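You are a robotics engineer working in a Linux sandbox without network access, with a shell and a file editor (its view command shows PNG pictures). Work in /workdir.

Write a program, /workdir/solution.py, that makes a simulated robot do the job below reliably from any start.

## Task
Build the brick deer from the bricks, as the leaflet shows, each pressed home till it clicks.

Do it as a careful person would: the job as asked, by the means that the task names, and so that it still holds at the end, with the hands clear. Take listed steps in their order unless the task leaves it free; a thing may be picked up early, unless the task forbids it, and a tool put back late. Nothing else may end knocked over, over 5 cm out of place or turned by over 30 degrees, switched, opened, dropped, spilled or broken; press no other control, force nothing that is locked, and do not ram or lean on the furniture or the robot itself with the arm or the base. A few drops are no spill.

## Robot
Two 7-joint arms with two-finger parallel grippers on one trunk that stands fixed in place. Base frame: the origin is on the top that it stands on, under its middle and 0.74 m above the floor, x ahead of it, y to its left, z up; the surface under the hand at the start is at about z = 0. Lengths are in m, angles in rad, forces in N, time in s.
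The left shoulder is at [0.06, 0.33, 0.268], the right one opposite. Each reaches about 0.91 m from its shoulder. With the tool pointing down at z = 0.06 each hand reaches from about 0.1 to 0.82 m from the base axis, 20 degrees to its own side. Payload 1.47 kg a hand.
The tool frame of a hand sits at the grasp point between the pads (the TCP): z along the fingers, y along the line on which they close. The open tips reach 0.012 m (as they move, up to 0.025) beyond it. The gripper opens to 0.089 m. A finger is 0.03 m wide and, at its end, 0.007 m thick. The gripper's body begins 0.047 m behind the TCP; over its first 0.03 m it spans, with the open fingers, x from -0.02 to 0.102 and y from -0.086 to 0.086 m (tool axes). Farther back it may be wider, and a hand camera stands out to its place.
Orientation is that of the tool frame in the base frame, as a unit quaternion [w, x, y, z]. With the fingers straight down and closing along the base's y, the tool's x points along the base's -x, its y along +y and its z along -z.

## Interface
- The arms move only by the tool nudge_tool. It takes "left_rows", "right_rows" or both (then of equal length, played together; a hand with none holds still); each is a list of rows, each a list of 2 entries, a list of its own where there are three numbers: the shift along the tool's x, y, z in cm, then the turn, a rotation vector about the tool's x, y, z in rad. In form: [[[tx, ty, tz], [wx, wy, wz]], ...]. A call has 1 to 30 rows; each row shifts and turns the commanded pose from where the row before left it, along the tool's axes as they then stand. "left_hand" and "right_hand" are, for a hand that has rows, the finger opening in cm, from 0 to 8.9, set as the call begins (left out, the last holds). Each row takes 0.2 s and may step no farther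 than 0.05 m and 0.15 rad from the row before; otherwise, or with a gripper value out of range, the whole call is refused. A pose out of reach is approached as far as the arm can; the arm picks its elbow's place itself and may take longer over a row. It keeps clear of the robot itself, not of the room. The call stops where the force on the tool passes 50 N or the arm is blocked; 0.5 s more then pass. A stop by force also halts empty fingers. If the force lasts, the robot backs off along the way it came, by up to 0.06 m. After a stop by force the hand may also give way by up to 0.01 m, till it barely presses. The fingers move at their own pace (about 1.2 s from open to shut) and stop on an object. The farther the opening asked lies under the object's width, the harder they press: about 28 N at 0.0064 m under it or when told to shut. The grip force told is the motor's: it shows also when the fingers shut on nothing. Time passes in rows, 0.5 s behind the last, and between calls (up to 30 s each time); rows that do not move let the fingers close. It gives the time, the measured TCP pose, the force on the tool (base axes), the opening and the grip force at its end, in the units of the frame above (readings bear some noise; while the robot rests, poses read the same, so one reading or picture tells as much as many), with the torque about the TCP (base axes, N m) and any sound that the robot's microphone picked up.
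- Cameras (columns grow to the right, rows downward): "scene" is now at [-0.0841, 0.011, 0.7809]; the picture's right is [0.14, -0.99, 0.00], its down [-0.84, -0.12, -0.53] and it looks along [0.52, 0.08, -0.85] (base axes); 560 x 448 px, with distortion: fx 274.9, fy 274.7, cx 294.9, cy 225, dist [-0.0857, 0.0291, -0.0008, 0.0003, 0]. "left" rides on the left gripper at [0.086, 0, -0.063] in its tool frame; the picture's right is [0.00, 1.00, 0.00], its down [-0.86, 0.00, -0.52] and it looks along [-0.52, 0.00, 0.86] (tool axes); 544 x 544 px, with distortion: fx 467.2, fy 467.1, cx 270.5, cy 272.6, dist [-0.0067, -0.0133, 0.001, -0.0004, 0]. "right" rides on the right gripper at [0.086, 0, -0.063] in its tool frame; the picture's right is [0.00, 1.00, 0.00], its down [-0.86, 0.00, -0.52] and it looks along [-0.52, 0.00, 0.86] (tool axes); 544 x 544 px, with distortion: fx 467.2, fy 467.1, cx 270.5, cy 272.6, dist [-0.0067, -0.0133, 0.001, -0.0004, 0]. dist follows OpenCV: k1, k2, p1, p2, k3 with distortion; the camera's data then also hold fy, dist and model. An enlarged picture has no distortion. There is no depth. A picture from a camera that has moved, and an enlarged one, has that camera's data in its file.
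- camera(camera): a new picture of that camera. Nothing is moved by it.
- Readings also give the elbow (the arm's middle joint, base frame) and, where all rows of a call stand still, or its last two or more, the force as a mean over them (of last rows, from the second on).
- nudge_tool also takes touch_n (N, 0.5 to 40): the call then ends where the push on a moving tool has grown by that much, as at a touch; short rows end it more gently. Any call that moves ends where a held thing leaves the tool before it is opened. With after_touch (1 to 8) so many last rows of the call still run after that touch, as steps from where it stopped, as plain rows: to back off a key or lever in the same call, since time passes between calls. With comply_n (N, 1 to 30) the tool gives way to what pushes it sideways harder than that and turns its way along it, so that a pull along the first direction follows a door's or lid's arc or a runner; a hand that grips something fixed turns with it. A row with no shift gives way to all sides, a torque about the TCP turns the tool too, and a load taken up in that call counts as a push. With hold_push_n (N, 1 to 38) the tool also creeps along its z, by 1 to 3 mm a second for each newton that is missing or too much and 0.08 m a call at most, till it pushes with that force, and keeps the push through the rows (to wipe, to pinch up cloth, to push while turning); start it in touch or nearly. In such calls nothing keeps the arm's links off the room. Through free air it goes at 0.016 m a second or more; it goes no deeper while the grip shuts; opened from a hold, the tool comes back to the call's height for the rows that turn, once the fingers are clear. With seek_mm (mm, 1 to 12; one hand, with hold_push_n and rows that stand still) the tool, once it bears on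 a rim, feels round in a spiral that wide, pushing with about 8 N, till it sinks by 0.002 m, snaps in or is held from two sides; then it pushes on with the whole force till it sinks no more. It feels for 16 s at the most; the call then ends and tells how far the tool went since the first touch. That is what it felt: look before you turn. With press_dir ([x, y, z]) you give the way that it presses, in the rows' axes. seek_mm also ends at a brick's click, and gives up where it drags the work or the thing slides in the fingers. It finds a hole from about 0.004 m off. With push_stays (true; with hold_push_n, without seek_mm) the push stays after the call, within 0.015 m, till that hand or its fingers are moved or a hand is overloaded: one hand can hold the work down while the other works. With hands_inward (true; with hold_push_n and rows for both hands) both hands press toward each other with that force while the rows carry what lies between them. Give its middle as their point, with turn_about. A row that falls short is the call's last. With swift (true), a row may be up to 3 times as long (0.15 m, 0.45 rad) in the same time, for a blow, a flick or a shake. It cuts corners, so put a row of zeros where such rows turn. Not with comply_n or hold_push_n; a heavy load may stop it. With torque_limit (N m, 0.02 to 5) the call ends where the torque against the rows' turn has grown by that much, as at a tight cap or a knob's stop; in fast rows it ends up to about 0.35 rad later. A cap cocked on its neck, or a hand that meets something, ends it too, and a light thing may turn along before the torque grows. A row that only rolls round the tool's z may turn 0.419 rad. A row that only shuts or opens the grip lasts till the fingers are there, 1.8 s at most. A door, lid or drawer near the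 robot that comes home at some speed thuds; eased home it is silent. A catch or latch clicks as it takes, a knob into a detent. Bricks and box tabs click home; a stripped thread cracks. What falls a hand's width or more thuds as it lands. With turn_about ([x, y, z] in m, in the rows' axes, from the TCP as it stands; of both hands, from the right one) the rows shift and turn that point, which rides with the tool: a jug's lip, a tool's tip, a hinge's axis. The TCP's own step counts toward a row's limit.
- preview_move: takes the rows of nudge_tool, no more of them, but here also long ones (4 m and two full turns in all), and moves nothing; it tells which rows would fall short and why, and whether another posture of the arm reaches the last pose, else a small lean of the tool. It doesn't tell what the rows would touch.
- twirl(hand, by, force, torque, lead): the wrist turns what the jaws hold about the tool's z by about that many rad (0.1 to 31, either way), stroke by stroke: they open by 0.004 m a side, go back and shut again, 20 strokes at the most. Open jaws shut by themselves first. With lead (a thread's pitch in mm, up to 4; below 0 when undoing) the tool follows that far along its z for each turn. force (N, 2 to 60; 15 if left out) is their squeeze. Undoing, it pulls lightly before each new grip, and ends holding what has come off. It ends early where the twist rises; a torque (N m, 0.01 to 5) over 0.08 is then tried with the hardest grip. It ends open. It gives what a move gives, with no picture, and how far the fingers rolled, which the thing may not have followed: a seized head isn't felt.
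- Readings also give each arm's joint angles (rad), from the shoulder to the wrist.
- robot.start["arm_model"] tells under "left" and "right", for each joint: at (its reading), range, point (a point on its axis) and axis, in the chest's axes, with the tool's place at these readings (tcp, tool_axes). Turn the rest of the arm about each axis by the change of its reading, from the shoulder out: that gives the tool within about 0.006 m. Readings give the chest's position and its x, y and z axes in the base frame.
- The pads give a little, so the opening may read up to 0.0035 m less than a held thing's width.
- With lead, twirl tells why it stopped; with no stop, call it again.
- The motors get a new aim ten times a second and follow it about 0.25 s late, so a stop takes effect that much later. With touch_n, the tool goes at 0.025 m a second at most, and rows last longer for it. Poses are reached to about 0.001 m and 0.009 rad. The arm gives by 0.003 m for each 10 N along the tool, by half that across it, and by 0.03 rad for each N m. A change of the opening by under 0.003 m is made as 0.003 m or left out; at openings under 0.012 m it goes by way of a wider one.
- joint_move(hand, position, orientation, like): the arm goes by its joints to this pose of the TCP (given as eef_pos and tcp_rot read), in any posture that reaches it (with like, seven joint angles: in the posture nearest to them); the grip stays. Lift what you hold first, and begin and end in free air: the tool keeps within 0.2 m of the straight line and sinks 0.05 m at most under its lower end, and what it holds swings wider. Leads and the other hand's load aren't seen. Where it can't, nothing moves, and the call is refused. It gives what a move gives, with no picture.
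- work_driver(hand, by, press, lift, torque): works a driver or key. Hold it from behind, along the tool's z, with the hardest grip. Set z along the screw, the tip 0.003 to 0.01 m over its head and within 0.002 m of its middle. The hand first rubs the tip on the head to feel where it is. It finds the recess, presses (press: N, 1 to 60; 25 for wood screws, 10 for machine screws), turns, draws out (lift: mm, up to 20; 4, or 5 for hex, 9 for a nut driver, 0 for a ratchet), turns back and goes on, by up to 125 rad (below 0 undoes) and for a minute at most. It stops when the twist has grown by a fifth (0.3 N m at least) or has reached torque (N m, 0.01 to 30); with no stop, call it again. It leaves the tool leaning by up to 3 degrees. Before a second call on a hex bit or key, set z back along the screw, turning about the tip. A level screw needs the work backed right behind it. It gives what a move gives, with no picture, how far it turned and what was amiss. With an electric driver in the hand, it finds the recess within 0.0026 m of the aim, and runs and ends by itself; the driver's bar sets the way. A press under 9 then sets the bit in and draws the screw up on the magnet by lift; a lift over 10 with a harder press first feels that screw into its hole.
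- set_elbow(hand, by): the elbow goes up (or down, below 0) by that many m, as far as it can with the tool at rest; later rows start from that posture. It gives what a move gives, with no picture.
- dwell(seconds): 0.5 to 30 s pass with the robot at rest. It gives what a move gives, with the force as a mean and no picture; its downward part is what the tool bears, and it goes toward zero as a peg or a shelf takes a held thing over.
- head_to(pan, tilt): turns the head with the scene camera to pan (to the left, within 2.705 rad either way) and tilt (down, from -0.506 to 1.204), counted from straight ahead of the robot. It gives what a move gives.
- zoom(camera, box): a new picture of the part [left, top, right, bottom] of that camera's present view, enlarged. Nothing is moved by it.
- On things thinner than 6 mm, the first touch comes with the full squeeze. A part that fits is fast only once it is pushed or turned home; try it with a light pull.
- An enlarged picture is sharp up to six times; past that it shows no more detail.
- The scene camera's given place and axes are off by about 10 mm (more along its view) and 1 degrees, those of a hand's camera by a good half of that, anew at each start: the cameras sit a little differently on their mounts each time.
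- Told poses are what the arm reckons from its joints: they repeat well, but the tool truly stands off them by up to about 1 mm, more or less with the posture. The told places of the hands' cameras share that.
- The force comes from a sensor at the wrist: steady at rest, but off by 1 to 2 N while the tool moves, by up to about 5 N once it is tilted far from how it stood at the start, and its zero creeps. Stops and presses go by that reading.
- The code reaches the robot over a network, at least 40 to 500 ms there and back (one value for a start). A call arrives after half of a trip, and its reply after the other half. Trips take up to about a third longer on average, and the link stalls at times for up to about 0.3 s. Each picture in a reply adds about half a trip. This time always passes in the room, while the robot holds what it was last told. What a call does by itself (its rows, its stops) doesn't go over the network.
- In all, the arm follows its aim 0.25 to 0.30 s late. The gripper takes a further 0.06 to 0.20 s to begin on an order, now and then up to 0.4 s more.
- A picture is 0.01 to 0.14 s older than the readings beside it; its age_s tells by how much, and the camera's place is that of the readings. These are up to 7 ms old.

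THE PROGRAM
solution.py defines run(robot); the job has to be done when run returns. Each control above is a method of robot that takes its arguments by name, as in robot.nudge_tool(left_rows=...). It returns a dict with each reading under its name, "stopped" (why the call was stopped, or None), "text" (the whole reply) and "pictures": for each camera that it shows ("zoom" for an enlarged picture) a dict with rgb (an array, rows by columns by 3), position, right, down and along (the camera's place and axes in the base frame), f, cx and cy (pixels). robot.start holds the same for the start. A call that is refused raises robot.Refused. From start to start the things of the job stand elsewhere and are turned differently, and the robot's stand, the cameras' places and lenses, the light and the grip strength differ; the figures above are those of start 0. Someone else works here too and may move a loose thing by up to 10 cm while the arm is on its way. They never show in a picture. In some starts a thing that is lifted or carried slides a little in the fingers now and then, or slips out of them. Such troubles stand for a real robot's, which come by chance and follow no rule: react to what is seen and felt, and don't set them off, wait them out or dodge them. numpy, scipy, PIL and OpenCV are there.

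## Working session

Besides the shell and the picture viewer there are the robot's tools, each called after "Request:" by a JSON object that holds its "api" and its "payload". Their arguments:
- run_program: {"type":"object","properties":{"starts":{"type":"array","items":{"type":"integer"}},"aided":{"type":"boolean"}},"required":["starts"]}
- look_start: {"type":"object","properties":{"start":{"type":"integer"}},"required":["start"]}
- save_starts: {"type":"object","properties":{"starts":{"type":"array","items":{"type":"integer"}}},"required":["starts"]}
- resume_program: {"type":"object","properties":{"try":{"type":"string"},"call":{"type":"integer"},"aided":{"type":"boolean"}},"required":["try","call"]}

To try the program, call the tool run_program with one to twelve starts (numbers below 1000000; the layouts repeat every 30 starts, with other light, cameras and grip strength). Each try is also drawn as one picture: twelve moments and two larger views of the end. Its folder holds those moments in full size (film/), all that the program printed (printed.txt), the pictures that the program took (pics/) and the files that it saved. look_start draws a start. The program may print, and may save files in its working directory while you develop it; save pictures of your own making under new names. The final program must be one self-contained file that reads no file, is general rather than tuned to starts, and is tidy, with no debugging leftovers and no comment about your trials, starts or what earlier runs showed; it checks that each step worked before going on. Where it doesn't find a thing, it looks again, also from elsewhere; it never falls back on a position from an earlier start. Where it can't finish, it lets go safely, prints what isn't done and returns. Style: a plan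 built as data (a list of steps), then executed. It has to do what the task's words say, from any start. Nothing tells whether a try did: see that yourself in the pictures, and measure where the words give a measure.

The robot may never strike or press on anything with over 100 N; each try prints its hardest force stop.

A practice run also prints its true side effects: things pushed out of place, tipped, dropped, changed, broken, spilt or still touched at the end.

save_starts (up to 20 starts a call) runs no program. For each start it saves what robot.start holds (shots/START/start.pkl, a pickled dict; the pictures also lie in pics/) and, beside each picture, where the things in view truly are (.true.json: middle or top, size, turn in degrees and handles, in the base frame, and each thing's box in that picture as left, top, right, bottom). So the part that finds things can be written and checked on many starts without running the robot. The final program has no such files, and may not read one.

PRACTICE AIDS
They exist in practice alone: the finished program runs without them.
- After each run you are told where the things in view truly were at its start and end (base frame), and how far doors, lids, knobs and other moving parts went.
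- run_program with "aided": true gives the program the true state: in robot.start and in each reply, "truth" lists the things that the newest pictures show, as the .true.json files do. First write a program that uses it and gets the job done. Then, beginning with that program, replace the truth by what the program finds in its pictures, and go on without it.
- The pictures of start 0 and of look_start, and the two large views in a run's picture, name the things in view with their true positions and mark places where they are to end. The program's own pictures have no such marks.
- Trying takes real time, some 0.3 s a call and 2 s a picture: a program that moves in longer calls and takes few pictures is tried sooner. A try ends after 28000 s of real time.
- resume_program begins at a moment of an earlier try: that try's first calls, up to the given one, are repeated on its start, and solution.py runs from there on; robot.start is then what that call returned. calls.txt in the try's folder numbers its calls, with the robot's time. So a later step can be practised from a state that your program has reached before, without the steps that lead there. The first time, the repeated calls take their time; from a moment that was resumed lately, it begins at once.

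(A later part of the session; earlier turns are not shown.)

```bash
cd /workdir && cat src/55_bricks.py src/60_table.py src/65_lookout.py
```

```text
# ---------------------------------------------------------------- finding loose bricks

SHAPES = {kind.solid: kind.symmetry for kind in KINDS.values()}
KIND_NAMES = {(kind.solid, kind.colour): name for name, kind in KINDS.items()}
ON_TABLE = (0.004, 0.004, 0.0004, 0.002, 0.002, 0.12)


def main_directions(view, pixels):
    """The likeliest directions on the table, up to a quarter turn, of the edges at these pixels."""
    xx, xy, yy = view.tensor[pixels[:, 1], pixels[:, 0]].T
    angle = np.arctan2(2 * xy, xx - yy) / 2
    along = view.ground(pixels + np.c_[-np.sin(angle), np.cos(angle)], 0.015) - view.ground(pixels, 0.015)
    yaws = np.arctan2(along[:, 1], along[:, 0])
    weights = np.minimum(np.sqrt(xx + yy), 12 * view.noise) ** 2
    trials = np.radians(np.arange(90))
    votes = np.exp(6 * (np.cos(4 * (yaws - trials[:, None])) - 1)) @ weights
    peaks = np.flatnonzero((votes >= np.roll(votes, 1)) & (votes > np.roll(votes, -1)) & (votes > 0.55 * votes.max()))
    return trials[peaks[np.argsort(-votes[peaks])][:2]]


def slide_into(view, solid, frame, blob):
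    """Slides a solid's outline about inside a blob's bounds: the best merit and the pose that has it."""
    scale = view.scale(frame[:3, 3])
    corners = view.project(apply(frame, solid.hull))
    low = blob.min(0) - corners.min(0) - 0.005 * scale
    high = blob.max(0) - corners.max(0) + 0.005 * scale
    if (high < low).any():
        return -np.inf, frame
    step = max(1.5, 0.0012 * scale)
    shifts = np.dstack(np.meshgrid(*map(np.arange, low, high + step, (step, step)))).reshape(-1, 2)
    lines = outline(view, [Body(solid, np.eye(4))], frame)
    placed = apply(frame, lines.points[::2])
    normals = view.normals(placed, lines.tangents[::2] @ frame[:3, :3].T)
    strength = view.edge_strength(view.project(placed) + shifts[:, None], normals) ** 2
    merits = (strength / (strength + 20) - 0.25).sum(1)
    middle = apply(frame, solid.middle)
    return merits.max(), pose(view.ground(view.project(middle) + shifts[merits.argmax()], middle[2]) - middle) @ frame


def merit(found):
    return (found.agrees - 0.3).sum()


def colour_of(view, body, table):
    """The name of a body's colour, judged against the table's."""
    core = ~grown(~view.mask([body]), 1.5) & ~view.blocked
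    if core.sum() < 20:
        return None
    red, green, blue = (view.smooth[core] / table).T
    if np.mean((red - green) / (red + green + 0.1) - (green - blue) / (green + blue + 0.1)) < -0.042:
        return "beige"
    if np.percentile(red + green + blue, 15) > 3 * 0.62:
        return "white"
    return "brown" if np.percentile((red - blue) / (red + blue + 0.1), 75) > 0.135 else "black"


def explain(view, blob, covers, table):
    """The kind of brick and the fit that explain most of a blob's edges, or None."""
    x, y, _ = view.ground(blob.mean(0), 0.012)
    yaws = main_directions(view, blob)
    guesses = [(*slide_into(view, solid, flat(x, y, yaw + quarter * np.pi / 2), blob), solid)
               for solid, symmetry in SHAPES.items() for yaw in yaws for quarter in range(4 // symmetry)]
    guesses = sorted((guess for guess in guesses if guess[0] > 0), key=lambda guess: -guess[0])
    fits = []
    for value, frame, solid in guesses[:8]:
        if len(fits) < 4 and value > 0.3 * guesses[0][0]:
            name = KIND_NAMES.get((solid, colour_of(view, Body(solid, frame), table)))
            if name:
                fits.append((name, fit(view, [Body(solid, np.eye(4))], frame, ON_TABLE, NEAR_EDGE, covers)))
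    return max(fits, key=lambda pair: merit(pair[1]), default=None)


def sharp_edges(view):
    """The pixels on edges that are sharper than a shadow's."""
    ridges = cv2.morphologyEx(view.slope, cv2.MORPH_TOPHAT, cv2.getStructuringElement(cv2.MORPH_ELLIPSE, (7, 7)))
    return ridges > 2.5 * view.noise + 0.006 * view.smooth.mean(2)


def find_bricks(view, allowed, covers):
    """The loose bricks that the view shows wholly, as (kind, fit), and the blobs that are left unexplained."""
    scale = view.scale(view.ground(view.centre))
    edges = allowed & sharp_edges(view)
    busy = binary_fill_holes(~grown(~grown(edges, 0.004 * scale), 0.004 * scale)) & allowed
    least = (0.009 * scale) ** 2
    waiting, found, left = blobs(busy, least), [], []
    while waiting:
        blob = waiting.pop()
        whole = np.zeros_like(busy)
        whole[blob[:, 1], blob[:, 0]] = True
        around = grown(whole, 0.012 * scale) & allowed & ~grown(busy, 0.004 * scale)
        best = None
        if around.any() and np.ptp(view.ground(blob), axis=0).max() < 0.22:
            best = explain(view, blob, covers, np.median(view.smooth[around], axis=0) + 1)
        if best is None or best[1].support < 0.42:
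            left.append(blob)
            continue
        body = Body(KINDS[best[0]].solid, best[1].pose)
        halo = grown(view.mask([body]), 0.003 * view.scale(body.pose[:3, 3]) + 1)
        rest = blobs(whole & ~halo, least)
        cut = not view.clear(np.argwhere(grown(whole, 0.002 * scale))[:, ::-1]).all()
        if (cut and rest) or view.clear(np.argwhere(halo)[:, ::-1]).mean() < 0.98 or (whole & halo).sum() < 0.5 * halo.sum():
            left.append(blob)
        else:
            found.append(best)
            waiting += rest
    return found, left
# ---------------------------------------------------------------- what is known of the table

CELL = 0.02
TRAVEL_MARGIN = 0.025
CUP = block(0.08, 0.08, 0.1, spacing=0.05)
Loose = namedtuple("Loose", "kind pose distance")


def body_of(brick):
    return Body(KINDS[brick.kind].solid, brick.pose)


def middle_of(brick):
    return apply(brick.pose, KINDS[brick.kind].solid.middle)


class Table:
    """Where things are, and how much each cell of the table's top is worth a look."""

    def __init__(self, rig, leaflet, wall, cups):
        self.rig, self.leaflet, self.cups = rig, leaflet, cups
        beside = min(-apply(inverse(wall), arm.shoulder)[0] for arm in rig.arms)
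        self.wall = wall @ pose((max(0.135 - beside, 0), 0, 0))
        self.base = None
        rig.table = self  #dev
        self.built, self.loose = [], []
        cells = apply(wall, list(itertools.product(np.arange(-0.81, 0, CELL), np.arange(-0.57, 0.58, CELL), [0])))
        reach = np.min([np.linalg.norm((cells - arm.shoulder)[:, :2], axis=1) for arm in rig.arms], axis=0)
        self.cells = cells[self.covers(cells) & (reach < 0.95) & (cells[:, 0] > -0.1)]
        self.interest = np.full(len(self.cells), 0.3)
        self.patience = np.ones(len(self.cells))

    def covers(self, points):
        """Which of these points lie on the part of the table where bricks can be."""
        local = apply(inverse(self.wall), points)
        return (local[..., 0] < -0.03) & (local[..., 0] > -0.82) & (np.abs(local[..., 1]) < 0.58)

    def near(self, point, radius):
        return np.linalg.norm(self.cells[:, :2] - point[:2], axis=1) < radius

    def work(self):
        """The base plate and what stands on it, in the plate's frame."""
        return [Body(BASE, np.eye(4))] + self.built

    def standing(self):
        return [] if self.base is None else moved(self.base, self.work())

    def furniture(self):
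        """The leaflet, the cups and the post's foot, for what they hide from a camera."""
        post = [Body(block(*2 * np.add(box.half, 0.008), spacing=0.03), raised(box.pose, -box.half[2] - 0.008))
                for box in head_post(self.rig.pan)[0]]
        return [Body(LEAFLET, self.leaflet)] + [Body(CUP, cup) for cup in self.cups] + post

    def links(self, arm, joints):
        """Balls that cover what a hand's camera can see of the robot, apart from its own fingers."""
        partner = self.rig.other(arm)
        return np.vstack([head_post(self.rig.pan)[1], arm.cover(joints, 0.012)[:18], partner.cover(partner.joints, 0.012)])

    def missing(self, steps):
        """The kinds of brick that these steps need more of than are known to lie about."""
        return Counter(step.kind for step in steps) - Counter(brick.kind for brick in self.loose)

    def forget(self, brick):
        self.loose = [known for known in self.loose if known is not brick]

    def space(self, arm, opening, held=None, margin=0.001, without=None, other=None):
        """What an arm must keep clear of; the other arm is taken as parked unless its posture is given."""
        boxes, balls = head_post(self.rig.pan)
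        boxes += [Box(self.leaflet @ SHEET @ pose((0.06, 0, 0.1485)), (0.06, 0.21, 0.1485), 0.015),
                  Box(self.wall @ pose((0.5, 0, 0.5)), (0.5, 2, 1), 0.0)]
        boxes += [box_around(Body(CUP, cup), 0.02) for cup in self.cups]
        boxes += [box_around(body, margin) for body in self.standing()]
        if margin >= TRAVEL_MARGIN:
            boxes.append(Box(np.eye(4), (2, 2, 0.02), margin))
        else:
            boxes += [box_around(body_of(brick), margin) for brick in self.loose if brick is not without]
        partner = self.rig.other(arm)
        cover = partner.cover(partner.parked() if other is None else other, 0.012)
        return Space(arm, boxes, np.vstack([balls, cover]), opening, held)
# ---------------------------------------------------------------- moving about and looking

VIEW_YAWS = np.arange(8) * np.pi / 4
PLUMB = 0.54
LYING_BASE = (0.004, 0.004, 0.0004, 0.002, 0.002, 0.03)
SEARCH_VIEWS = 14


def travel(table, arm, joints):
    """Takes an arm to a posture through free air, after parking the other one."""
    partner = table.rig.other(arm)
    legs = [(arm, joints)]
    if np.abs(partner.joints - partner.parked()).max() > 0.4:
        legs.insert(0, (partner, partner.parked()))
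    for mover, goal in legs:
        space = table.space(mover, mover.opening, mover.held, TRAVEL_MARGIN, other=table.rig.other(mover).joints)
        route = next(filter(None, (space.route(mover.joints, goal, attempt) for attempt in range(4))), None)
        if route is None:
            raise Setback(f"there is no clear way for the {mover.name} arm")
        for posture in route:
            table.rig.swing(mover, posture)
        log("  travel", mover.name, len(route), np.abs(mover.joints - goal).max().round(2), space.clearance(np.array([mover.joints, goal])))  #dev


def scene_view(rig):
    """The scene camera's picture, with its colour cast removed and the robot blocked out."""
    picture = rig.picture("scene")
    plain = View(picture)
    ahead = (np.abs(plain.ground(plain.pixels())[..., :2] - (0.3, 0)) < (0.15, 0.2)).all(-1)
    view = View(picture, tint=table_tint(plain, ahead))
    view.blocked = view.mask(balls=np.vstack([head_post(rig.pan)[1]] + [arm.cover(arm.joints, 0.015) for arm in rig.arms]))
    return view


def look_over_room(rig):
    """Raises both arms out of the scene camera's way, and finds the leaflet, the wall and the cup."""
    for arm in rig.arms:
        rig.swing(arm, arm.parked())
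    view = scene_view(rig)
    leaflet, score = find_leaflet(view)
    for pan in (0.0, -0.6, 0.6):
        if score < 0.9:
            rig.call("head_to", pan=pan, tilt=1.0)
            view = scene_view(rig)
            leaflet, score = find_leaflet(view)
    log("leaflet", p6(leaflet), score)  #dev
    if score < 0.7:
        raise Setback("the leaflet is not to be seen")
    wall = find_wall(view, leaflet)
    local = apply(inverse(wall), view.ground(view.pixels()))
    top = (local[..., 0] < 0.15) & (local[..., 0] > -0.85) & (np.abs(local[..., 1]) < 0.85) & ~view.blocked
    return Table(rig, leaflet, wall, find_cups(view, top & ~grown(view.mask([Body(LEAFLET, leaflet)]), 6))), view


def sharpness(distances):
    """How well bricks are told apart from these distances, from 0 to 1."""
    return np.interp(distances, (0.2, 0.45, 0.6, 0.8), (0.98, 0.9, 0.5, 0.0))


class Lookout:
    """Looks for things and keeps what is known of the table up to date."""

    def __init__(self, rig, table):
        self.rig, self.table = rig, table
        self.chance = np.random.default_rng(0)

    def look(self, arm, box=None):
        view = self.rig.look(arm, box)
        bodies = fingers(arm.tool, arm.opening) + self.table.furniture()
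        view.blocked = grown(view.mask(bodies, self.table.links(arm, arm.joints)), 5)
        return view

    def open_top(self, view):
        return self.table.covers(view.ground(view.pixels())) & ~view.blocked

    def vantage(self, arms, aims, distances, points, weights, leans=(PLUMB, 0.2), avoid=()):
        """Moves one of the arms to where its camera sees most of the weighted points; gives that arm."""
        options = []
        for arm in arms:
            goals = np.array([arm.facing(*way) for way in itertools.product(aims, distances, VIEW_YAWS, leans)])
            goals = goals[np.linalg.norm(arm.wrists(goals), axis=1) < WRIST_REACH - 0.02]
            hidden = arm.camera(np.eye(4)).mask(fingers(np.eye(4), arm.opening))

            def worth(tool, arm=arm, hidden=hidden):
                camera = arm.camera(tool)
                pixels = camera.project(points)
                columns, rows = np.clip(pixels, 0, camera.shape - 1).astype(int).T
                shown = camera.shows(pixels, 35) & ~hidden[rows, columns]
                novelty = min([gap(tool, used)[1] / 2 for used in avoid] + [1]) + 0.05
                return weights * shown * sharpness(np.linalg.norm(points - camera.eye, axis=1)) * novelty

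            goals = goals[np.argsort([-worth(goal).sum() for goal in goals])[:90]]
            joints, which = arm.postures(goals, (0.0, 0.5, -0.5))
            if not len(which):
                continue
            free = self.table.space(arm, arm.opening, arm.held, TRAVEL_MARGIN).clearance(joints) > 0.02
            handicaps = np.exp(-0.04 * arm.effort(arm.joints, joints) - 0.15 * arm.strain(joints)) * free
            for goal in np.unique(which[free])[:40]:
                best = np.argmax(handicaps * (which == goal))
                camera = arm.camera(goals[goal])
                blocked = hidden_by(self.table.furniture() + self.table.standing(), camera.eye, points)
                blocked |= camera.meets(self.table.links(arm, joints[best])[:-len(hand_balls(0)) - len(LINK_BALLS)],
                                        points - camera.eye)
                options.append((worth(goals[goal])[~blocked].sum() * handicaps[best], arm, joints[best]))
        for gain, arm, joints in sorted(options, key=lambda option: -option[0])[:1]:
            if gain > 0:
                travel(self.table, arm, joints)
                return arm
        raise Setback("there is no place to look from")

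    def take_hints(self, view):
        """Takes the base's rough pose, and where else something lies, from the scene camera."""
        table = self.table
        view.blocked |= grown(view.mask(table.furniture()), 3)
        allowed = self.open_top(view)
        base = find_base(view, allowed)
        if base is not None:
            table.base = base[0] if table.base is None else nearest([base[0], base[0] @ flat(0, 0, np.pi)], table.base)
            allowed &= ~grown(view.mask(table.standing()), 3)
        pixels = view.project(table.cells)
        marked = sample(np.float32(grown(sharp_edges(view) & allowed, 3)), pixels)
        table.interest = np.where(sample(np.float32(allowed), pixels) > 0.5, 0.03 + 2 * marked, 0.3)
        return base is not None

    def green_misfit(self, view, base):
        """The area (cm2) in which the view's green and the base's pose disagree."""
        scale = view.scale(base[:3, 3])
        plate = view.mask([Body(BASE, base)])
        judged = self.open_top(view) & ~grown(view.mask(moved(base, self.table.built)), 0.004 * scale)
        green = cv2.morphologyEx(np.uint8(view.greenness() > 0.07), cv2.MORPH_OPEN, np.ones((3, 3))) > 0
        margin = 0.005 * scale
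        wrong = (green & ~grown(plate, margin)) | (~grown(~plate, margin) & ~grown(green, margin))
        return (wrong & judged).sum() / (0.01 * scale) ** 2

    def fit_base(self, view, freedom=LYING_BASE):
        """Finds the base, with what stands on it, in a view that shows all of it; gives the fit or None."""
        rough = find_base(view, self.open_top(view))
        if rough is None or not rough[1]:
            return None
        turns = [rough[0], rough[0] @ flat(0, 0, np.pi)]
        turns = turns if len(self.table.built) % 2 or len(self.table.built) > 5 else [nearest(turns, self.table.base)]
        level = freedom[:3] + (0.0001, 0.0001, 0.03)
        found = max((fit(view, self.table.work(), turn, level, 0.004) for turn in turns), key=merit)
        found = fit(view, self.table.work(), found.pose, freedom, 0.001)
        log("  base fit", p6(found.pose), round(found.support, 2), round(self.green_misfit(view, found.pose), 1))  #dev
        return found if found.support > 0.35 and self.green_misfit(view, found.pose) < 4 else None

    def face_base(self, arms, avoid=()):
        corners = apply(self.table.base, BASE.corners * (1.15, 1.25, 0) + (0, 0, 0.011))
        return self.vantage(arms, [self.table.base[:3, 3]], (0.27, 0.33, 0.42, 0.52), corners, 1.0, (0.0, 0.9), avoid)

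    def spot_base(self):
        """Looks for the base with the scene camera."""
        for arm in self.rig.arms:
            if np.abs(arm.joints - arm.parked()).max() > 0.4:
                travel(self.table, arm, arm.parked())
        for pan in (None, 0.0, -0.6, 0.6):
            if pan is not None:
                self.rig.call("head_to", pan=pan, tilt=1.0)
            if self.take_hints(scene_view(self.rig)):
                return
        raise Setback("the base plate is not to be seen")

    def calibrate(self, arm):
        """Finds how the hand's camera sits and what its colour cast is, from three views of the base."""
        sightings, tools = [], []
        for _ in range(8):
            self.face_base([arm], tools[-2:])
            tools.append(arm.tool)
            if len(tools) == 1:
                view = self.look(arm)
                arm.tint = table_tint(view, self.open_top(view))
            view = self.look(arm)
            found = self.fit_base(view, (0.005, 0.005, 0.008, 0.02, 0.02, 0.03))
            if found is None:
                self.spot_base()
                continue
            sightings = sightings[-2:] + [(view.told, inverse(view.pose) @ found.pose)]
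            self.table.base = flat(found.pose[0, 3], found.pose[1, 3], yaw_of(found.pose))
            if len(sightings) == 3:
                correction, base, misfit = mount_correction(sightings, self.table.base)
                log("calibrated", arm.name, p6(correction), p6(base), round(misfit, 1), arm.tint)  #dev
                if misfit < 4:
                    arm.correction, self.table.base = correction, base
                    return
        raise Setback(f"the {arm.name} hand's camera could not be calibrated")

    def study_leaflet(self):
        """Looks at the leaflet from near by, to keep clear of it by a small margin."""
        table = self.table
        border = on_sheet(list(itertools.product((-0.225, 0, 0.225), (-0.01, 0.15, 0.31))))
        border = apply(table.leaflet, border - (0.04, 0, 0) + (0, 0, 0.02))
        arm = self.vantage(self.rig.arms, [border.mean(0)], (0.45, 0.52, 0.6), border, 1.0, (-0.3, 0.0, PLUMB, 1.0))
        view = self.rig.look(arm)
        view.blocked = grown(view.mask(fingers(arm.tool, arm.opening), table.links(arm, arm.joints)), 5)
        leaflet, score = settle_leaflet(view, table.leaflet, 0.08)
        log("leaflet", p6(leaflet), score)  #dev
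        if score > 0.3:
            table.leaflet = leaflet

    def locate_base(self):
        """Finds the base again after it was moved."""
        for _ in range(3):
            found = self.fit_base(self.look(self.face_base(self.rig.arms)))
            if found is not None:
                self.table.base = flat(found.pose[0, 3], found.pose[1, 3], yaw_of(found.pose))
                return
            self.spot_base()
        raise Setback("the base plate could not be found again")

    def recheck(self, view, brick, allowed):
        """Fits a brick again near where it was; gives it, or None if it is not there."""
        solid = KINDS[brick.kind].solid
        covers = self.table.standing() + [body_of(other) for other in self.table.loose if other is not brick]
        found = fit(view, [Body(solid, np.eye(4))], brick.pose, ON_TABLE, 0.004, covers)
        body = Body(solid, found.pose)
        inside, scale = view.mask([body]), view.scale(found.pose[:3, 3])
        around = grown(inside, 0.016 * scale) & ~grown(inside, 0.006 * scale) & allowed
        if found.support < 0.42 or not around.any():
            return None
        if colour_of(view, body, np.median(view.smooth[around], axis=0) + 1) != KINDS[brick.kind].colour:
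            return None
        return Loose(brick.kind, found.pose, np.linalg.norm(found.pose[:3, 3] - view.eye))

    def survey(self, arm):
        """Takes a picture and notes the loose bricks in it; gives the view."""
        table = self.table
        view = self.look(arm)
        if arm.held is not None:
            view.blocked |= grown(view.mask(moved(arm.tool, [arm.held])), 20)
        misfit = self.green_misfit(view, table.base)
        if misfit > 4:
            log("  green misfit", misfit)  #dev
            raise BaseMoved("the base plate is not where it was")
        allowed = self.open_top(view) & ~grown(view.mask(table.standing()), 0.003 * view.scale(table.base[:3, 3]) + 2)
        found, left = find_bricks(view, allowed, table.standing())
        fresh = [Loose(kind, seen.pose, np.linalg.norm(seen.pose[:3, 3] - view.eye)) for kind, seen in found]
        puzzling = np.zeros_like(allowed)
        for blob in left:
            puzzling[blob[:, 1], blob[:, 0]] = True
        pixels = view.project(table.cells)
        distances = np.linalg.norm(table.cells - view.eye, axis=1)
        shown = sample(np.float32(~grown(~allowed, 4)), pixels) > 0.5
        doubtful = sample(np.float32(grown(puzzling, 8)), pixels) > 0.5
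        table.interest[shown] *= 1 - sharpness(distances[shown])
        table.interest[doubtful] = np.maximum(table.interest, table.patience)[doubtful]
        table.patience[doubtful & shown] *= 0.4
        kept = [self.reconcile(view, allowed, puzzling, brick, fresh) for brick in table.loose]
        table.loose = [brick for brick in kept if brick is not None] + fresh
        log("  survey", arm.name, len(found), len(left), "known", len(table.loose), "green", round(misfit, 1))  #dev
        return view

    def reconcile(self, view, allowed, puzzling, brick, fresh):
        """What is to be kept of a known brick after a new view; removes poorer sightings of it from fresh."""
        middle = middle_of(brick)
        distance = np.linalg.norm(middle - view.eye)
        poorer = distance > max(0.3, 1.3 * brick.distance)
        for i, other in enumerate(fresh):
            if np.linalg.norm(middle_of(other) - middle) < 0.018:
                if poorer:
                    del fresh[i]
                return brick if poorer else None
        pixels = np.round(view.project(apply(brick.pose, KINDS[brick.kind].solid.corners))).astype(int)
        inside = view.mask([body_of(brick)])
        if not view.shows(pixels).all() or allowed[inside].mean() < 0.7:
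            return brick
        if puzzling[inside].mean() > 0.15:
            return brick if distance > 0.3 else self.recheck(view, brick, allowed)
        again = self.recheck(view, brick, allowed)
        if again is None:
            log("  gone", brick.kind, p6(brick.pose))  #dev
            self.table.interest[self.table.near(middle, 0.13)] += 0.5
        return again

    def search(self, steps, views=SEARCH_VIEWS):
        """Looks about until the bricks for these steps are known; tells whether they are."""
        table = self.table
        for _ in range(views):
            if not table.missing(steps):
                break
            aims = table.cells[self.chance.choice(len(table.cells), 10, p=table.interest / table.interest.sum())]
            self.survey(self.vantage(self.rig.arms, aims, (0.25, 0.42), table.cells + (0, 0, 0.011), table.interest))
        return not table.missing(steps)
```

```bash
cd /workdir && cat src/70_moves.py src/80_builder.py devlog.py rp.py
```

```text
# ---------------------------------------------------------------- choosing grips and postures

FINGER_HALF = 0.015
OVERLAP = 0.0112
TIP_OVER_TABLE = 0.0014
ROOMY, SNUG = 0.018, 0.008
LEAST_ROOM = 0.003
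UPRIGHT = (0.0,)
SLIGHT_LEANS = (0.2, -0.2)
FETCHING_LEANS = (0.0, 0.25, -0.25, 0.5, 0.75, 1.0, 1.2)

Grip = namedtuple("Grip", "tool width lean")
Approach = namedtuple("Approach", "goal joints cost")
Take = namedtuple("Take", "arm brick grip opening approach")


def grips(brick, leans):
    """Tool poses, in a lying brick's frame, that take it by two of its side faces."""
    solid = KINDS[brick.kind].solid
    x, y, _ = middle_of(brick)
    top = apply(brick.pose, solid.corners)[:, 2].max()
    result = []
    for axis, side, lean in itertools.product((1, 0), (1, -1), leans):
        way, width = side * brick.pose[:3, axis], solid.size[axis]
        if abs(way[2]) > 0.1 or width > 0.07 or (axis == 0 and KINDS[brick.kind].symmetry == 1):
            continue
        share, dip = np.clip(lean / 0.5, -1, 1), FINGER_HALF * abs(np.sin(lean))
        height = max(TIP_OVER_TABLE, top - OVERLAP - dip) + dip * (1 - abs(share))
        tip = downward((x, y, height), np.arctan2(way[1], way[0]) + np.pi / 2, lean)
        result.append(Grip(inverse(brick.pose) @ tip @ pose((share * FINGER_HALF, 0, -finger_reach(width))), width, lean))
    return result


def alike(kind, frame):
    """The poses in which a brick looks the same as in this one."""
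    count = KINDS[kind].symmetry
    return [frame @ flat(0, 0, 2 * np.pi * i / count) for i in range(count)]


def just_over(goal):
    return raised(goal, 0.024)


def hover_over(goal):
    return just_over(goal) @ pose((0, 0, -0.06))


def approaches(space, goals):
    """For each goal, the best posture over it from which the tool can glide down to it, or None."""
    arm, goals = space.arm, np.array(goals)
    result = [None] * len(goals)
    joints, which = arm.postures(goals)
    if not len(which):
        return result
    strain = arm.strain(joints)
    joints, low = space.glide(joints, just_over(goals[which]))
    joints[low > 0], high = space.glide(joints[low > 0], hover_over(goals[which[low > 0]]))
    room = low.copy()
    room[low > 0] = np.minimum(low[low > 0], high)
    costs = np.maximum(strain, arm.strain(joints)) + 100 * np.maximum(0.022 - room, 0)
    for i in np.argsort(-costs):
        if room[i] > LEAST_ROOM:
            result[which[i]] = Approach(goals[which[i]], joints[i], costs[i])
    return result


def cheapest(options):
    return min(filter(None, options), key=lambda option: option.cost, default=None)


class Planner:
    """Chooses the arm, the grip and the postures with which a brick is taken and put."""

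    def __init__(self, rig, table):
        self.rig, self.table = rig, table

    def takes(self, brick, leans, arms=None):
        """The ways in which a loose brick can be taken."""
        result = []
        for arm in arms or self.rig.arms:
            options = grips(brick, leans)
            for width in {grip.width for grip in options}:
                left = [grip for grip in options if grip.width == width]
                for spare, extra in ((ROOMY, 0.0), (SNUG, 1.0)):
                    space = self.table.space(arm, width + spare, without=brick)
                    found = approaches(space, [brick.pose @ grip.tool for grip in left])
                    result += [Take(arm, brick, grip, width + spare, way._replace(cost=way.cost + extra + abs(grip.lean)))
                               for grip, way in zip(left, found) if way]
                    left = [grip for grip, way in zip(left, found) if not way]
        return sorted(result, key=lambda take: take.approach.cost)

    def seating(self, arm, step, tool, width):
        """The best way to bring a step's brick to its seat, given the tool's pose in the brick's frame."""
        seats = alike(step.kind, self.table.base @ seat_of(step))
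        return cheapest(approaches(self.table.space(arm, width + SNUG), [seat @ tool for seat in seats]))

    def direct(self, step, bricks, leans=UPRIGHT):
        """The best way to take one of these bricks so that the same hand can press it home, or None."""
        best, lowest = None, np.inf
        for take in sorted((take for brick in bricks for take in self.takes(brick, leans)),
                           key=lambda take: take.approach.cost):
            if take.approach.cost >= lowest:
                break
            way = self.seating(take.arm, step, take.grip.tool, take.grip.width)
            if way is not None:
                solid = KINDS[step.kind].solid
                cost = take.approach.cost + way.cost + (take.grip.width > solid.size[:2].min())
                cost += 0.05 * take.arm.effort(take.approach.joints, way.joints)
                if cost < lowest:
                    best, lowest = take, cost
        return best

    def spots(self, without):
        """Free places on the table, those first that are handy for both arms."""
        table = self.table
        cells = table.cells[::3]
        free = np.min([box_distance(box, cells + (0, 0, 0.01)) for box in table.space(self.rig.arms[0], 0, without=without).boxes], 0)
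        beside = np.linalg.norm(cells - table.base[:3, 3], axis=1)
        reaches = np.array([np.linalg.norm((cells - arm.shoulder)[:, :2], axis=1) for arm in self.rig.arms])
        costs = np.abs(reaches - 0.48).max(0) + 3 * np.maximum(0.08 - free, 0) + 2 * np.maximum(0.2 - beside, 0)
        chosen = []
        for i in np.argsort(costs):
            if free[i] > 0.035 and all(np.linalg.norm(cells[i] - other) > 0.06 for other in chosen) and len(chosen) < 10:
                chosen.append(cells[i])
        return chosen

    def laying(self, arm, step, tool, width, without=None):
        """A way to lay a held brick where a hand can take it straight to its seat, or None."""
        table = self.table
        space = table.space(arm, width + ROOMY, Body(KINDS[step.kind].solid, inverse(tool)), without=without)
        for x, y, _ in self.spots(without):
            ways = approaches(space, [flat(x, y, yaw) @ tool for yaw in VIEW_YAWS])
            for way in sorted(filter(None, ways), key=lambda way: way.cost)[:3]:
                if self.direct(step, [Loose(step.kind, way.goal @ inverse(tool), 0.0)]) is not None:
                    return way
        return None

    def relay(self, step, bricks):
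        """How to take one of these bricks and where to lay it for a better grip."""
        takes = [take for brick in bricks for take in self.takes(brick, FETCHING_LEANS)]
        for take in sorted(takes, key=lambda take: take.approach.cost)[:6]:
            way = self.laying(take.arm, step, take.grip.tool, take.grip.width, take.brick)
            if way is not None:
                return take, way
        raise Setback(f"no hand can reach the {step.kind}")
# ---------------------------------------------------------------- building

CLOSE_UP = (100, 120, 440, 460)
GUARD = 5
SIGHTING_HEIGHT = 0.009
FIRM = (0.002, 0.002, 1e-5, 1e-5, 1e-5, 0.03)
LOOSE_IN_HAND = (0.004, 0.001, 0.004, 0.003, 0.1, 0.02)
FREE = (0.002, 0.002, 0.002, 0.01, 0.01, 0.03)  #dev


class Builder:
    """Takes bricks and presses them home."""

    def __init__(self, rig, table, lookout):
        self.rig, self.table, self.lookout = rig, table, lookout
        self.planner = Planner(rig, table)
        self.carried = None

    def creep(self, arm, goal, **options):
        """Moves the tool in a straight line, ready to stop at a touch."""
        reply = self.rig.glide(arm, goal, step=0.02, touch_n=GUARD, **options)
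        if reply["stopped"]:
            log("  creep stopped", reply["stopped"][:150], arm.force, p6(inverse(goal) @ arm.tool))  #dev
            raise Setback(f"the {arm.name} hand was stopped on its way down")

    def check_way(self, arm, space, goals):
        joints = arm.joints[None]
        for goal in goals:
            joints, room = space.glide(joints, goal[None])
            if room[0] < 0.001:
                raise Setback("the way down is not clear")

    def check_hold(self, arm):
        width = np.ptp(apply(arm.held.pose, arm.held.solid.corners)[:, 1])
        if abs(arm.opening - width) > 0.0035:
            log("  width", arm.opening, width)  #dev
            raise Setback(f"the {self.carried} is not in the {arm.name} hand")

    def take(self, take):
        """Grips a loose brick and lifts it."""
        rig, table, arm, kind = self.rig, self.table, take.arm, take.brick.kind
        log(" take", kind, arm.name, p6(take.brick.pose), take.grip.lean, round(take.grip.width, 3), round(take.approach.cost, 2))  #dev
        rig.set_fingers(arm, take.opening)
        travel(table, arm, take.approach.joints)
        self.lookout.survey(arm)
        brick = next((brick for brick in table.loose
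                      if brick.kind == kind and np.linalg.norm(middle_of(brick) - middle_of(take.brick)) < 0.012), None)
        if brick is None:
            raise Setback(f"the {kind} is not where it was")
        goal = nearest(alike(kind, brick.pose), take.brick.pose) @ take.grip.tool
        self.check_way(arm, table.space(arm, take.opening, without=brick), [just_over(goal), goal])
        self.creep(arm, just_over(goal))
        view = self.lookout.look(arm, CLOSE_UP)
        seen = self.lookout.recheck(view, brick, ~view.blocked)
        table.forget(brick)
        table.interest[table.near(middle_of(brick), 0.13 if seen is None else 0.03)] += 0.5
        if seen is None:
            raise Setback(f"the {kind} is not where it was")
        lying = nearest(alike(kind, seen.pose), take.brick.pose)
        lying = raised(lying, take.brick.pose[2, 3] - lying[2, 3])
        log("  moved by", p6(inverse(goal) @ lying @ take.grip.tool), "from survey", p6(inverse(take.brick.pose) @ lying))  #dev
        goal = lying @ take.grip.tool
        if gap(arm.tool, just_over(goal))[0] > 0.002:
            self.creep(arm, just_over(goal))
        self.creep(arm, goal)
        rig.set_fingers(arm, 0.0)
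        off = inverse(goal) @ arm.tool
        actual = take.grip.tool @ pose(off[:3, 3] * (1, 0, 1), turn_of(off) * (0, 1, 0))
        log("  gripped", arm.opening, p6(off), arm.force)  #dev
        arm.held, self.carried = Body(KINDS[kind].solid, inverse(actual)), kind
        self.check_hold(arm)
        table.interest[table.near(middle_of(brick), 0.03)] *= 0.05
        self.rise(arm, goal)
        self.check_hold(arm)

    def rise(self, arm, goal):
        self.rig.glide(arm, just_over(goal), step=0.012, rest=0)
        self.rig.glide(arm, hover_over(goal), rest=0)

    def see_held(self, arm, view):
        """The held brick's pose in the tool's frame, as the view shows it."""
        covers = fingers(arm.tool, arm.opening)
        firm = fit(view, [arm.held], arm.tool, FIRM, 0.004, covers)
        free = fit(view, [arm.held], firm.pose, LOOSE_IN_HAND, NEAR_EDGE, covers)
        log("  held firm", p6(inverse(arm.tool) @ firm.pose), round(firm.support, 2), "free", p6(inverse(arm.tool) @ free.pose), round(free.support, 2))  #dev
        if max(firm.support, free.support) < 0.3:
            raise Setback(f"the {self.carried} is not to be made out in the hand")
        best = free if free.support > firm.support + 0.1 else firm
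        return inverse(arm.tool) @ best.pose @ arm.held.pose

    def see_seat(self, arm, view, step, reach=0.003):
        """Fits the bricks under a step's seat, and corrects the base's pose by them."""
        table, seat = self.table, seat_of(step)
        bodies = moved(inverse(seat), table.work())
        upper = [body for body in bodies if body.pose[2, 3] + body.solid.high[2] > -0.022]
        covers = fingers(arm.tool, arm.opening) + (moved(arm.tool, [arm.held]) if arm.held else [])
        found = fit(view, upper, table.base @ seat, FIRM, reach, covers)
        free = fit(view, upper, found.pose, FREE, 0.001, covers)  #dev
        log("  seat firm", p6(inverse(table.base @ seat) @ found.pose), round(found.support, 2), "free", p6(inverse(found.pose) @ free.pose), round(free.support, 2))  #dev
        if found.support < 0.3:
            raise BaseMoved("the work is not where it was")
        table.base = found.pose @ inverse(seat)

    def home(self, arm, step):
        """The tool's pose with the held brick in its seat."""
        return nearest(alike(step.kind, self.table.base @ seat_of(step)), arm.tool @ arm.held.pose) @ inverse(arm.held.pose)

    def sight(self, arm, step):
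        view = self.rig.look(arm, CLOSE_UP)
        arm.held = Body(arm.held.solid, self.see_held(arm, view))
        self.see_seat(arm, view, step)
        return self.home(arm, step)

    def steady(self, arm, goal):
        """Brings the tool to a near place more exactly than one move does."""
        for gain in (0.8, 0.7, 0.6, 0.6):
            self.rig.shift(arm, (goal - arm.tool)[:3, 3] * (gain, gain, 0.9))
            log("  at", p6(inverse(goal) @ arm.tool), arm.force)  #dev
            if np.linalg.norm((goal - arm.tool)[:2, 3]) < 0.0004:
                break

    def press(self, arm, goal, most):
        """Presses straight down, harder and harder, and eases off again; tells whether a click was heard."""
        rig, zero = self.rig, arm.force
        reply = rig.play(arm, [STILL] * 6, hold_push_n=3, press_dir=(-arm.tool[2, :3]).tolist())
        spot = arm.tool[:3, 3]
        for _ in range(16):
            load = arm.force - zero
            log("   press", load, p6(inverse(goal) @ arm.tool), [line for line in reply["text"].split("\n") if "heard" in line or "stopped" in line])  #dev
            if "click" in reply["text"] or load[2] > most - 1 or arm.tool[2, 3] < goal[2, 3] - 0.002:
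                break
            reply = rig.bear(arm, spot, (-load[0], -load[1], min(6, 2 + most - load[2])))
        for _ in range(3):
            rig.bear(arm, arm.tool[:3, 3], (zero - arm.force) * (1, 1, 1.4))
            log("   ease", arm.force - zero, p6(inverse(goal) @ arm.tool))  #dev
            if np.linalg.norm(arm.force - zero) < 2.5:
                break
        return "click" in reply["text"]

    def put(self, arm, step):
        """Carries the held brick to its seat and presses it home."""
        rig, table = self.rig, self.table
        width = arm.opening
        way = self.planner.seating(arm, step, inverse(arm.held.pose), width)
        if way is None:
            raise Setback(f"the {step.name} cannot be reached with this grip")
        travel(table, arm, way.joints)
        self.check_hold(arm)
        view = self.lookout.survey(arm)
        self.see_seat(arm, view, step, 0.007)
        for attempt in range(3):
            home = self.home(arm, step)
            for _ in range(3):
                self.creep(arm, raised(home, SIGHTING_HEIGHT))
                before, home = home, self.sight(arm, step)
                if gap(before, home)[0] < 0.002 and gap(before, home)[1] < 0.03:
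                    break
            self.steady(arm, raised(home, 0.0056))
            if self.press(arm, home, 24):
                break
        else:
            raise Setback(f"the {step.name} does not click")
        table.base = pose((arm.tool - home)[:3, 3] * (1, 1, 0)) @ table.base
        keep = arm.held, table.base  #dev
        log("  BIAS", step.kind, p6(inverse(self.sight(arm, step)) @ arm.tool))  #dev
        arm.held, table.base = keep  #dev
        rig.set_fingers(arm, width + SNUG)
        log("   open", p6(inverse(home) @ arm.tool), arm.force)  #dev
        arm.held = None
        table.built.append(Body(KINDS[step.kind].solid, seat_of(step)))
        self.rise(arm, arm.tool)

    def lay_down(self, arm, way):
        """Sets the held brick down on the table."""
        rig, table = self.rig, self.table
        travel(table, arm, way.joints)
        self.check_hold(arm)
        self.lookout.survey(arm)
        self.check_way(arm, table.space(arm, arm.opening + ROOMY, arm.held), [just_over(way.goal), raised(way.goal, 0.002)])
        self.creep(arm, raised(way.goal, 0.004))
        rig.glide(arm, raised(way.goal, -0.0005), touch_n=2)
        brick = Loose(self.carried, way.goal @ arm.held.pose, 0.25)
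        rig.set_fingers(arm, arm.opening + ROOMY)
        arm.held = None
        table.loose.append(brick)
        self.rise(arm, way.goal)

    def build(self, step):
        """Does one step of the plan; a brick that no hand can take straight to its seat is first laid elsewhere."""
        table = self.table
        for _ in range(3):
            if not self.lookout.search([step]):
                raise Setback(f"no {step.kind} is to be found")
            bricks = [brick for brick in table.loose if brick.kind == step.kind]
            take = self.planner.direct(step, bricks)
            if take is not None:
                self.take(take)
                return self.put(take.arm, step)
            take, way = self.planner.relay(step, bricks)
            self.take(take)
            self.lay_down(take.arm, way)
        raise Setback(f"the {step.kind} cannot be brought within reach")

    def recover(self):
        """Lifts the hands out of tight places and lets go of what is not held properly."""
        for arm in self.rig.arms:
            if arm.held is not None:
                raise RuntimeError("holding")  #dev
            if arm.tool[2, 3] < 0.09:
                self.rig.glide(arm, raised(arm.tool, 0.06))


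def run(robot):
    rig = Rig(robot)
    table, view = look_over_room(rig)
    lookout = Lookout(rig, table)
    if not lookout.take_hints(view):
        lookout.spot_base()
    for arm in rig.arms:
        lookout.calibrate(arm)
    lookout.study_leaflet()
    lookout.search(PLAN)
    builder = Builder(rig, table, lookout)
    for step in PLAN:
        for _ in range(4):
            log("STEP", step.name, "call", rig.calls)  #dev
            try:
                builder.build(step)
                break
            except Setback as setback:
                log("SETBACK", setback)  #dev
                builder.recover()
                if isinstance(setback, BaseMoved):
                    lookout.locate_base()
        else:
            print("not done:", step.name)
            return
    for arm in rig.arms:
        travel(table, arm, arm.parked())
import time, os
np.set_printoptions(precision=4, suppress=True, linewidth=200)
LOG = []
PICS = [3]
def p6(T): return np.r_[T[:3, 3] * 1000, np.degrees(turn_of(T))].round(2)
def log(*a):
    if not LOG: LOG.append(open('log.txt' if __name__ != 'dev' else '/tmp/log.txt', 'w'))
    print(*a, file=LOG[0], flush=True)
import pickle
SOLIDS = {k: v.solid for k, v in KINDS.items()}
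def name_of(solid): return [k for k, v in SOLIDS.items() if v is solid][0]
def dump(rig):
    t = getattr(rig, 'table', None)
    if t is None or not LOG or __name__ == 'dev': return
    rig.shots = getattr(rig, 'shots', 0) + 1
    st = dict(call=rig.calls, pan=rig.pan, arms=[{k: getattr(a, k) for k in 'tool joints opening force correction tint mount'.split()} for a in rig.arms],
              held=[a.held and (name_of(a.held.solid), a.held.pose) for a in rig.arms], built=len(t.built), loose=[tuple(b) for b in t.loose],
              table={k: getattr(t, k) for k in 'leaflet wall cups base'.split()}, cells=np.float32(t.cells) if rig.shots == 1 else None, interest=np.float16(t.interest))
    with open('states.pkl', 'ab') as f: pickle.dump(st, f)
def restore(rig, st, cells):
    t = Table(rig, st['table']['leaflet'], st['table']['wall'], st['table']['cups']); t.__dict__.update(st['table'])
    t.cells, t.interest, t.patience = np.float64(cells), np.float64(st['interest']) + 1e-6, np.ones(len(cells))
    t.built = [Body(KINDS[s.kind].solid, seat_of(s)) for s in PLAN[:st['built']]]; t.loose = [Loose(*b) for b in st['loose']]; rig.pan = st['pan']
    for a, d, h in zip(rig.arms, st['arms'], st['held']):
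        a.__dict__.update(d); a.held = h and Body(SOLIDS[h[0]], h[1])
    return t
from dv import *
import dev
class R:
    class Refused(Exception): pass
class Run:
    def __init__(self,d):
        self.d=d=glob.glob('runs/'+d+'*')[0] if not d.startswith('runs') else d; self.s=int(d.split('start')[1].split('_')[0]); self.st=[]
        with open(d+'/states.pkl','rb') as f:
            try:
                while 1: self.st.append(pickle.load(f))
            except EOFError: pass
        self.fs=sorted(glob.glob(d+'/pics/*.png'),key=lambda f:int(f.split('/')[-1].split('_')[0]))[-len(self.st):]
        k=self.s if os.path.exists(f'shots/{self.s}') else self.s%30
        self.start=start(k)
    def index(self,call): return int(np.argmin([abs(s['call']-call) for s in self.st]))
    def at(self,i):
        r=R(); r.start=self.start; rig=Rig(r); t=restore(rig,self.st[i],self.st[0]['cells']); lo=Lookout(rig,t); b=Builder(rig,t,lo)
        pic=load(self.fs[i]); rig.picture=lambda *a,**k: pic
        arm=min(rig.arms,key=lambda a:np.linalg.norm((a.tool@a.mount)[:3,3]-pic['position']))
        b.carried=arm.held and name_of(arm.held.solid)
        return rig,t,lo,b,arm,View(pic,arm.correction,arm.tint)
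```

```bash
cd /workdir && cat src/50_room.py dv.py t8.py; ls runs; cat last.sh
```

```text
# ---------------------------------------------------------------- finding the leaflet, the wall, the cup and the base

# The leaflet's frame stands on the table under its middle, with x towards the wall.
LEAFLET = Solid([(-0.0965, 0), (0.0965, 0), (0.0375, 0.265)], 0.42, spacing=0.008)
SHEET = pose((-0.0965, 0, 0), (0, 0.468, 0))
SHEET_GREENS = [(0.148, 0.218), (0.048, 0.207), (-0.052, 0.205), (-0.149, 0.203), (0.151, 0.117), (-0.037, 0.033),
                (-0.117, 0.055), (-0.15, 0.07), (-0.15, 0.024)]
WALL_BEHIND_LEAFLET = 0.11


def on_sheet(places):
    return apply(SHEET, np.c_[np.zeros(len(places)), places])


def flat_grid(frame, xs, ys, yaws):
    turns = np.array([flat(0, 0, yaw) for yaw in yaws])
    frames = np.tile(turns, (len(xs) * len(ys), 1, 1))
    frames[:, :2, 3] = np.repeat(list(itertools.product(xs, ys)), len(yaws), 0)
    return frame @ frames


def spread(frames, points):
    return points @ frames[:, :3, :3].transpose(0, 2, 1) + frames[:, None, :3, 3]


def edge_scores(view, frames, points, tangents):
    """How well each placing of an outline lies on the picture's edges, from -1 to 1; hidden parts count as 0."""
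    placed = spread(frames, points)
    pixels = view.project(placed)
    strength = view.edge_strength(pixels, view.normals(placed, tangents @ frames[:, :3, :3].transpose(0, 2, 1)))
    return ((strength - 2) / (strength + 2) * view.clear(pixels)).mean(1)


def find_leaflet(view):
    """The leaflet's pose by its print, its green pictures and its border, and its score."""
    grey = view.smooth.mean(2)
    printed = cv2.GaussianBlur(np.minimum(view.slope / (cv2.blur(grey, (9, 9)) + 10), 0.15), (0, 0), 3)
    paper = cv2.GaussianBlur(cv2.dilate(grey, np.ones((3, 3))), (0, 0), 2) / np.median(grey[~view.blocked])
    inked = np.minimum(printed / 0.08, 1) * np.clip(paper, 0, 1) - 0.4
    green = np.clip(cv2.GaussianBlur(np.clip(view.greenness(), 0, 0.1), (0, 0), 2.5) / 0.04, 0, 1)
    inked, green = (np.float32(layer * ~view.blocked) for layer in (inked, green))
    inside = on_sheet(list(itertools.product(np.linspace(-0.185, 0.185, 8), np.linspace(0.025, 0.27, 5))))
    around = on_sheet([(y, z) for y in np.linspace(-0.2, 0.2, 5) for z in (-0.045, 0.34)]
                      + [(y, z) for y in (-0.25, 0.25) for z in np.linspace(0.02, 0.28, 4)])

    def likeness(frames):
        return (sample(inked, view.project(spread(frames, inside))).mean(1)
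                - 0.5 * sample(inked, view.project(spread(frames, around))).mean(1)
                + 0.4 * sample(green, view.project(spread(frames, on_sheet(SHEET_GREENS)))).mean(1))

    frames = flat_grid(np.eye(4), np.arange(-0.2, 0.95, 0.03), np.arange(-0.75, 0.76, 0.03), np.arange(42) * np.pi / 21)
    frames = frames[(unit(frames[:, :3, 3]) * frames[:, :3, 0]).sum(1) > 0.3]
    scores = np.concatenate([likeness(part) for part in np.array_split(frames, 8)])
    return settle_leaflet(view, frames[scores.argmax()], 0.18, likeness)


def settle_leaflet(view, frame, turn, likeness=lambda frames: 0):
    """Searches about a pose for the one whose border lies best on the edges; gives it and its score."""
    for share in (1, 0.25):
        lines = outline(view, [Body(LEAFLET, np.eye(4))], frame)
        front = np.flatnonzero(np.abs(apply(inverse(SHEET), lines.points)[:, 0]) < 0.002)[::2]
        if len(front) < 10:
            return frame, 0.0
        shifts = share * np.linspace(-0.036, 0.036, 25)
        frames = flat_grid(frame, shifts, shifts, share * np.linspace(-turn, turn, 15))
        scores = likeness(frames) + edge_scores(view, frames, lines.points[front], lines.tangents[front])
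        frame = frames[scores.argmax()]
    return frame, scores.max()


def find_wall(view, leaflet):
    """The foot of the wall behind the leaflet; it runs as the table's front edge and its ends do."""
    along = np.linspace(-0.5, 0.5, 60)[:, None]
    front = flat_grid(np.eye(4), np.arange(-0.9, -0.6, 0.003), [0], [0])
    ends = [flat_grid(np.eye(4), [-0.35], side * np.arange(0.48, 0.84, 0.003), [np.pi / 2]) for side in (-1, 1)]

    def straightness(turn):
        return sum(edge_scores(view, leaflet @ flat(0, 0, turn) @ frames, along * (0, length, 0),
                               np.tile((0, 1.0, 0), (len(along), 1))).max()
                   for frames, length in ((front, 1.1), (ends[0], 0.7), (ends[1], 0.7)))

    turn = max(np.radians(np.arange(-16, 16.1, 0.5)), key=straightness)
    return leaflet @ flat(0, 0, turn) @ pose((WALL_BEHIND_LEAFLET, 0, 0))


def table_tint(view, bare):
    """The camera's colour cast, taken from the grey table."""
    colour = np.median(view.rgb[bare], axis=0) + 1
    return colour / colour.mean()


def find_cups(view, allowed):
    """The places of yellow things that are bigger than a brick."""
    red, green, blue = np.moveaxis(view.smooth, -1, 0)
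    yellow = allowed & (green > 2.2 * blue + 10) & (red > green) & (red < 1.6 * green)
    places = [view.ground(blob.mean(0), 0.055) for blob in blobs(yellow, 40)]
    return [flat(x, y, 0) for x, y, _ in places]


def find_base(view, allowed):
    """A rough pose of the green base plate and whether the view shows all of it, or None."""
    green = cv2.morphologyEx(np.uint8(allowed & (view.greenness() > 0.07)), cv2.MORPH_OPEN, np.ones((3, 3)))
    parts = [view.ground(blob, PLATE)[:, :2] for blob in blobs(green, 30)]
    if not parts:
        return None
    points = np.vstack([part for part in parts if np.linalg.norm(part.mean(0) - parts[0].mean(0)) < 0.13])
    (x, y), sides, angle = cv2.minAreaRect(np.float32(1000 * points))
    if max(sides) < 50:
        return None
    whole = 148 < max(sides) < 180 and 86 < min(sides) < 115
    return flat(x / 1000, y / 1000, np.radians(angle + 90 * (sides[1] > sides[0]))), whole


def mount_correction(sightings, frame):
    """How a hand's camera sits off its told place, from the told poses and the base as seen from each of them.

    Also gives the base's pose, and the worst misfit in units of what is to be expected.
    """

    def errors(values):
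        correction, base = pose(values[:3], values[3:6]), frame @ flat(*values[6:])
        result = [values[:3] / 0.008, values[3:6] / 0.015]
        for told, seen in sightings:
            off = inverse(base) @ told @ correction @ seen
            result += [off[:3, 3] / 0.0007, turn_of(off) / 0.003]
        return np.concatenate(result)

    solved = least_squares(errors, np.zeros(9), x_scale=0.01)
    return pose(solved.x[:3], solved.x[3:6]), frame @ flat(*solved.x[6:]), np.abs(solved.fun).max()
import json,pickle,glob,sys,time
from dev import *
np.set_printoptions(precision=4,suppress=True,linewidth=170)
def load(f):
    c=json.load(open(f[:-4]+'.json')); c['rgb']=cv2.imread(f)[...,::-1].copy(); return c
def drawfit(img,view,ft,sc=1):
    uv=view.project(apply(ft.pose,ft.outline.points))
    for (u,v),a in zip(uv,ft.agrees):
        cv2.circle(img,(int(((u+.5)*sc-.5)*16),int(((v+.5)*sc-.5)*16)),16,(0,255,255) if a>0.4 else (0,0,255),-1,cv2.LINE_AA,4)
def canvas(view,sc=1): return cv2.resize(view.rgb[...,::-1],None,fx=sc,fy=sc,interpolation=cv2.INTER_CUBIC)
def grid(ims,n,f='/tmp/a.png'):
    ims=list(ims)
    while len(ims)%n: ims.append(ims[0]*0)
    cv2.imwrite(f,np.vstack([np.hstack(ims[i:i+n]) for i in range(0,len(ims),n)]))
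def p6(T): return np.r_[T[:3,3]*1000,np.degrees(turn_of(T))].round(2)
NAMES={'black two-by-two brick':'black 2x2','brown two-by-two brick':'brown 2x2','white two-by-two brick':'white 2x2','white two-by-two sloped brick':'white slope','brown two-by-three brick':'brown 2x3','brown two-by-six brick':'brown 2x6','brown two-by-four building plate':'brown 2x4 plate','beige one-by-two brick':'beige 1x2','beige one-by-four building plate':'beige 1x4 plate','green base plate':'base'}
def truth(s):
    th={}
    for k in [s]+[int(d.split('/')[1]) for d in glob.glob('shots/*') if int(d.split('/')[1])%30==s%30]:
      for f in glob.glob(f'shots/{k}/pics/*.true.json'):
        for t in json.load(open(f))['things']:
            if not any(n==t['name'] and np.hypot(c[0]-t['centre'][0],c[1]-t['centre'][1])<.025 for n,c in th): th[(t['name'],tuple(t['centre']))]=t
    return [(NAMES.get(t['name'],t['name']),flat(t['centre'][0],t['centre'][1],np.radians(t['yaw']))) for t in th.values()]
def start(s): return pickle.load(open(f'shots/{s}/start.pkl','rb'))
def blocked_of(st,v,pad=0.018):
    balls=[head_post(st['head pan, tilt'][0])[1]]
    for n in ('left','right'):
        a=Arm(n,st); c,r=a.balls(a.joints[None],a.opening); balls.append(np.c_[c[0],r+pad])
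    return v.ball_mask(np.vstack(balls))
def true_room(s):
    L=dict(truth(s))['leaflet']@flat(0,0,np.pi/2)
    yaw=np.round(yaw_of(L)/(np.pi/4))*np.pi/4
    return L,flat(L[0,3],L[1,3],yaw)@pose((0.12,0,0))
def rundata(d):
    s=int(d.split('start')[1]); st=start(s); fs=sorted(glob.glob(d+'/pics/*.png'))[3:]
    return s,st,fs
from rp import *
def cases():
    for d in ('021_start0','021_start22'):
        r=Run(d)
        for i,s in enumerate(r.st):
            if 'zoom' in r.fs[i] and any(s['held']):
                rig,t,lo,b,a,v=r.at(i); st=PLAN[len(t.built)]
                if abs((b.home(a,st)-a.tool)[2,3])<.002: yield d,i,t,b,a,v,st
res={}
for d,i,t,b,a,v,st in cases():
    seat=seat_of(st); bodies=moved(inverse(seat),t.work()); cov=fingers(a.tool,a.opening); line=f'{st.kind:16s}'
    h0=fit(v,[a.held],a.tool,FIRM,.003,cov).pose
    for name,depth,fs,fh in (('A',.022,(.002,.002,.002,1e-5,1e-5,.03),(.002,.002,.002,1e-5,1e-5,.03)),('B',.022,(.002,.002,.002,.01,.01,.03),(.002,.002,.002,1e-5,.05,.03)),('C',.2,(.002,.002,.002,1e-5,1e-5,.03),(.002,.002,.002,1e-5,1e-5,.03)),('D',.2,(.002,.002,.002,.01,.01,.03),(.002,.002,.002,1e-5,.05,.03)),('F',.022,FIRM,FIRM)):
        up=[x for x in bodies if x.pose[2,3]+x.solid.high[2]>-depth]
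        h=fit(v,[a.held],h0,fh,NEAR_EDGE,cov).pose@a.held.pose
        s=fit(v,up,t.base@seat,fs,.003,cov+[Body(a.held.solid,h)]).pose
        e=a.tool[:3,:3].T@(h-s)[:3,3]*1000; res.setdefault(name,[]).append(e); line+=f' {name} {e[0]:5.2f} {e[2]:5.2f}'
    print(line,'y %.2f'%e[1])
for k,e in res.items(): print(k,np.mean(e,0).round(2),np.std(e,0).round(2),np.abs(e).max(0).round(2))
002_start1
004_start0
005_start0
006_start0
007_start0
008_start0
009_start0
010_start0
011_start0
014_start23
015_start1
015_start58
015_start8
016_start58
017_start1
017_start11
017_start22
017_start25
017_start29
017_start39
017_start51
017_start8
018_start0
018_start13
019_start0
020_start0
021_start0
021_start22
021_start25
#!/bin/bash
ls -d /workdir/runs/* | tail -${1:-1}
```

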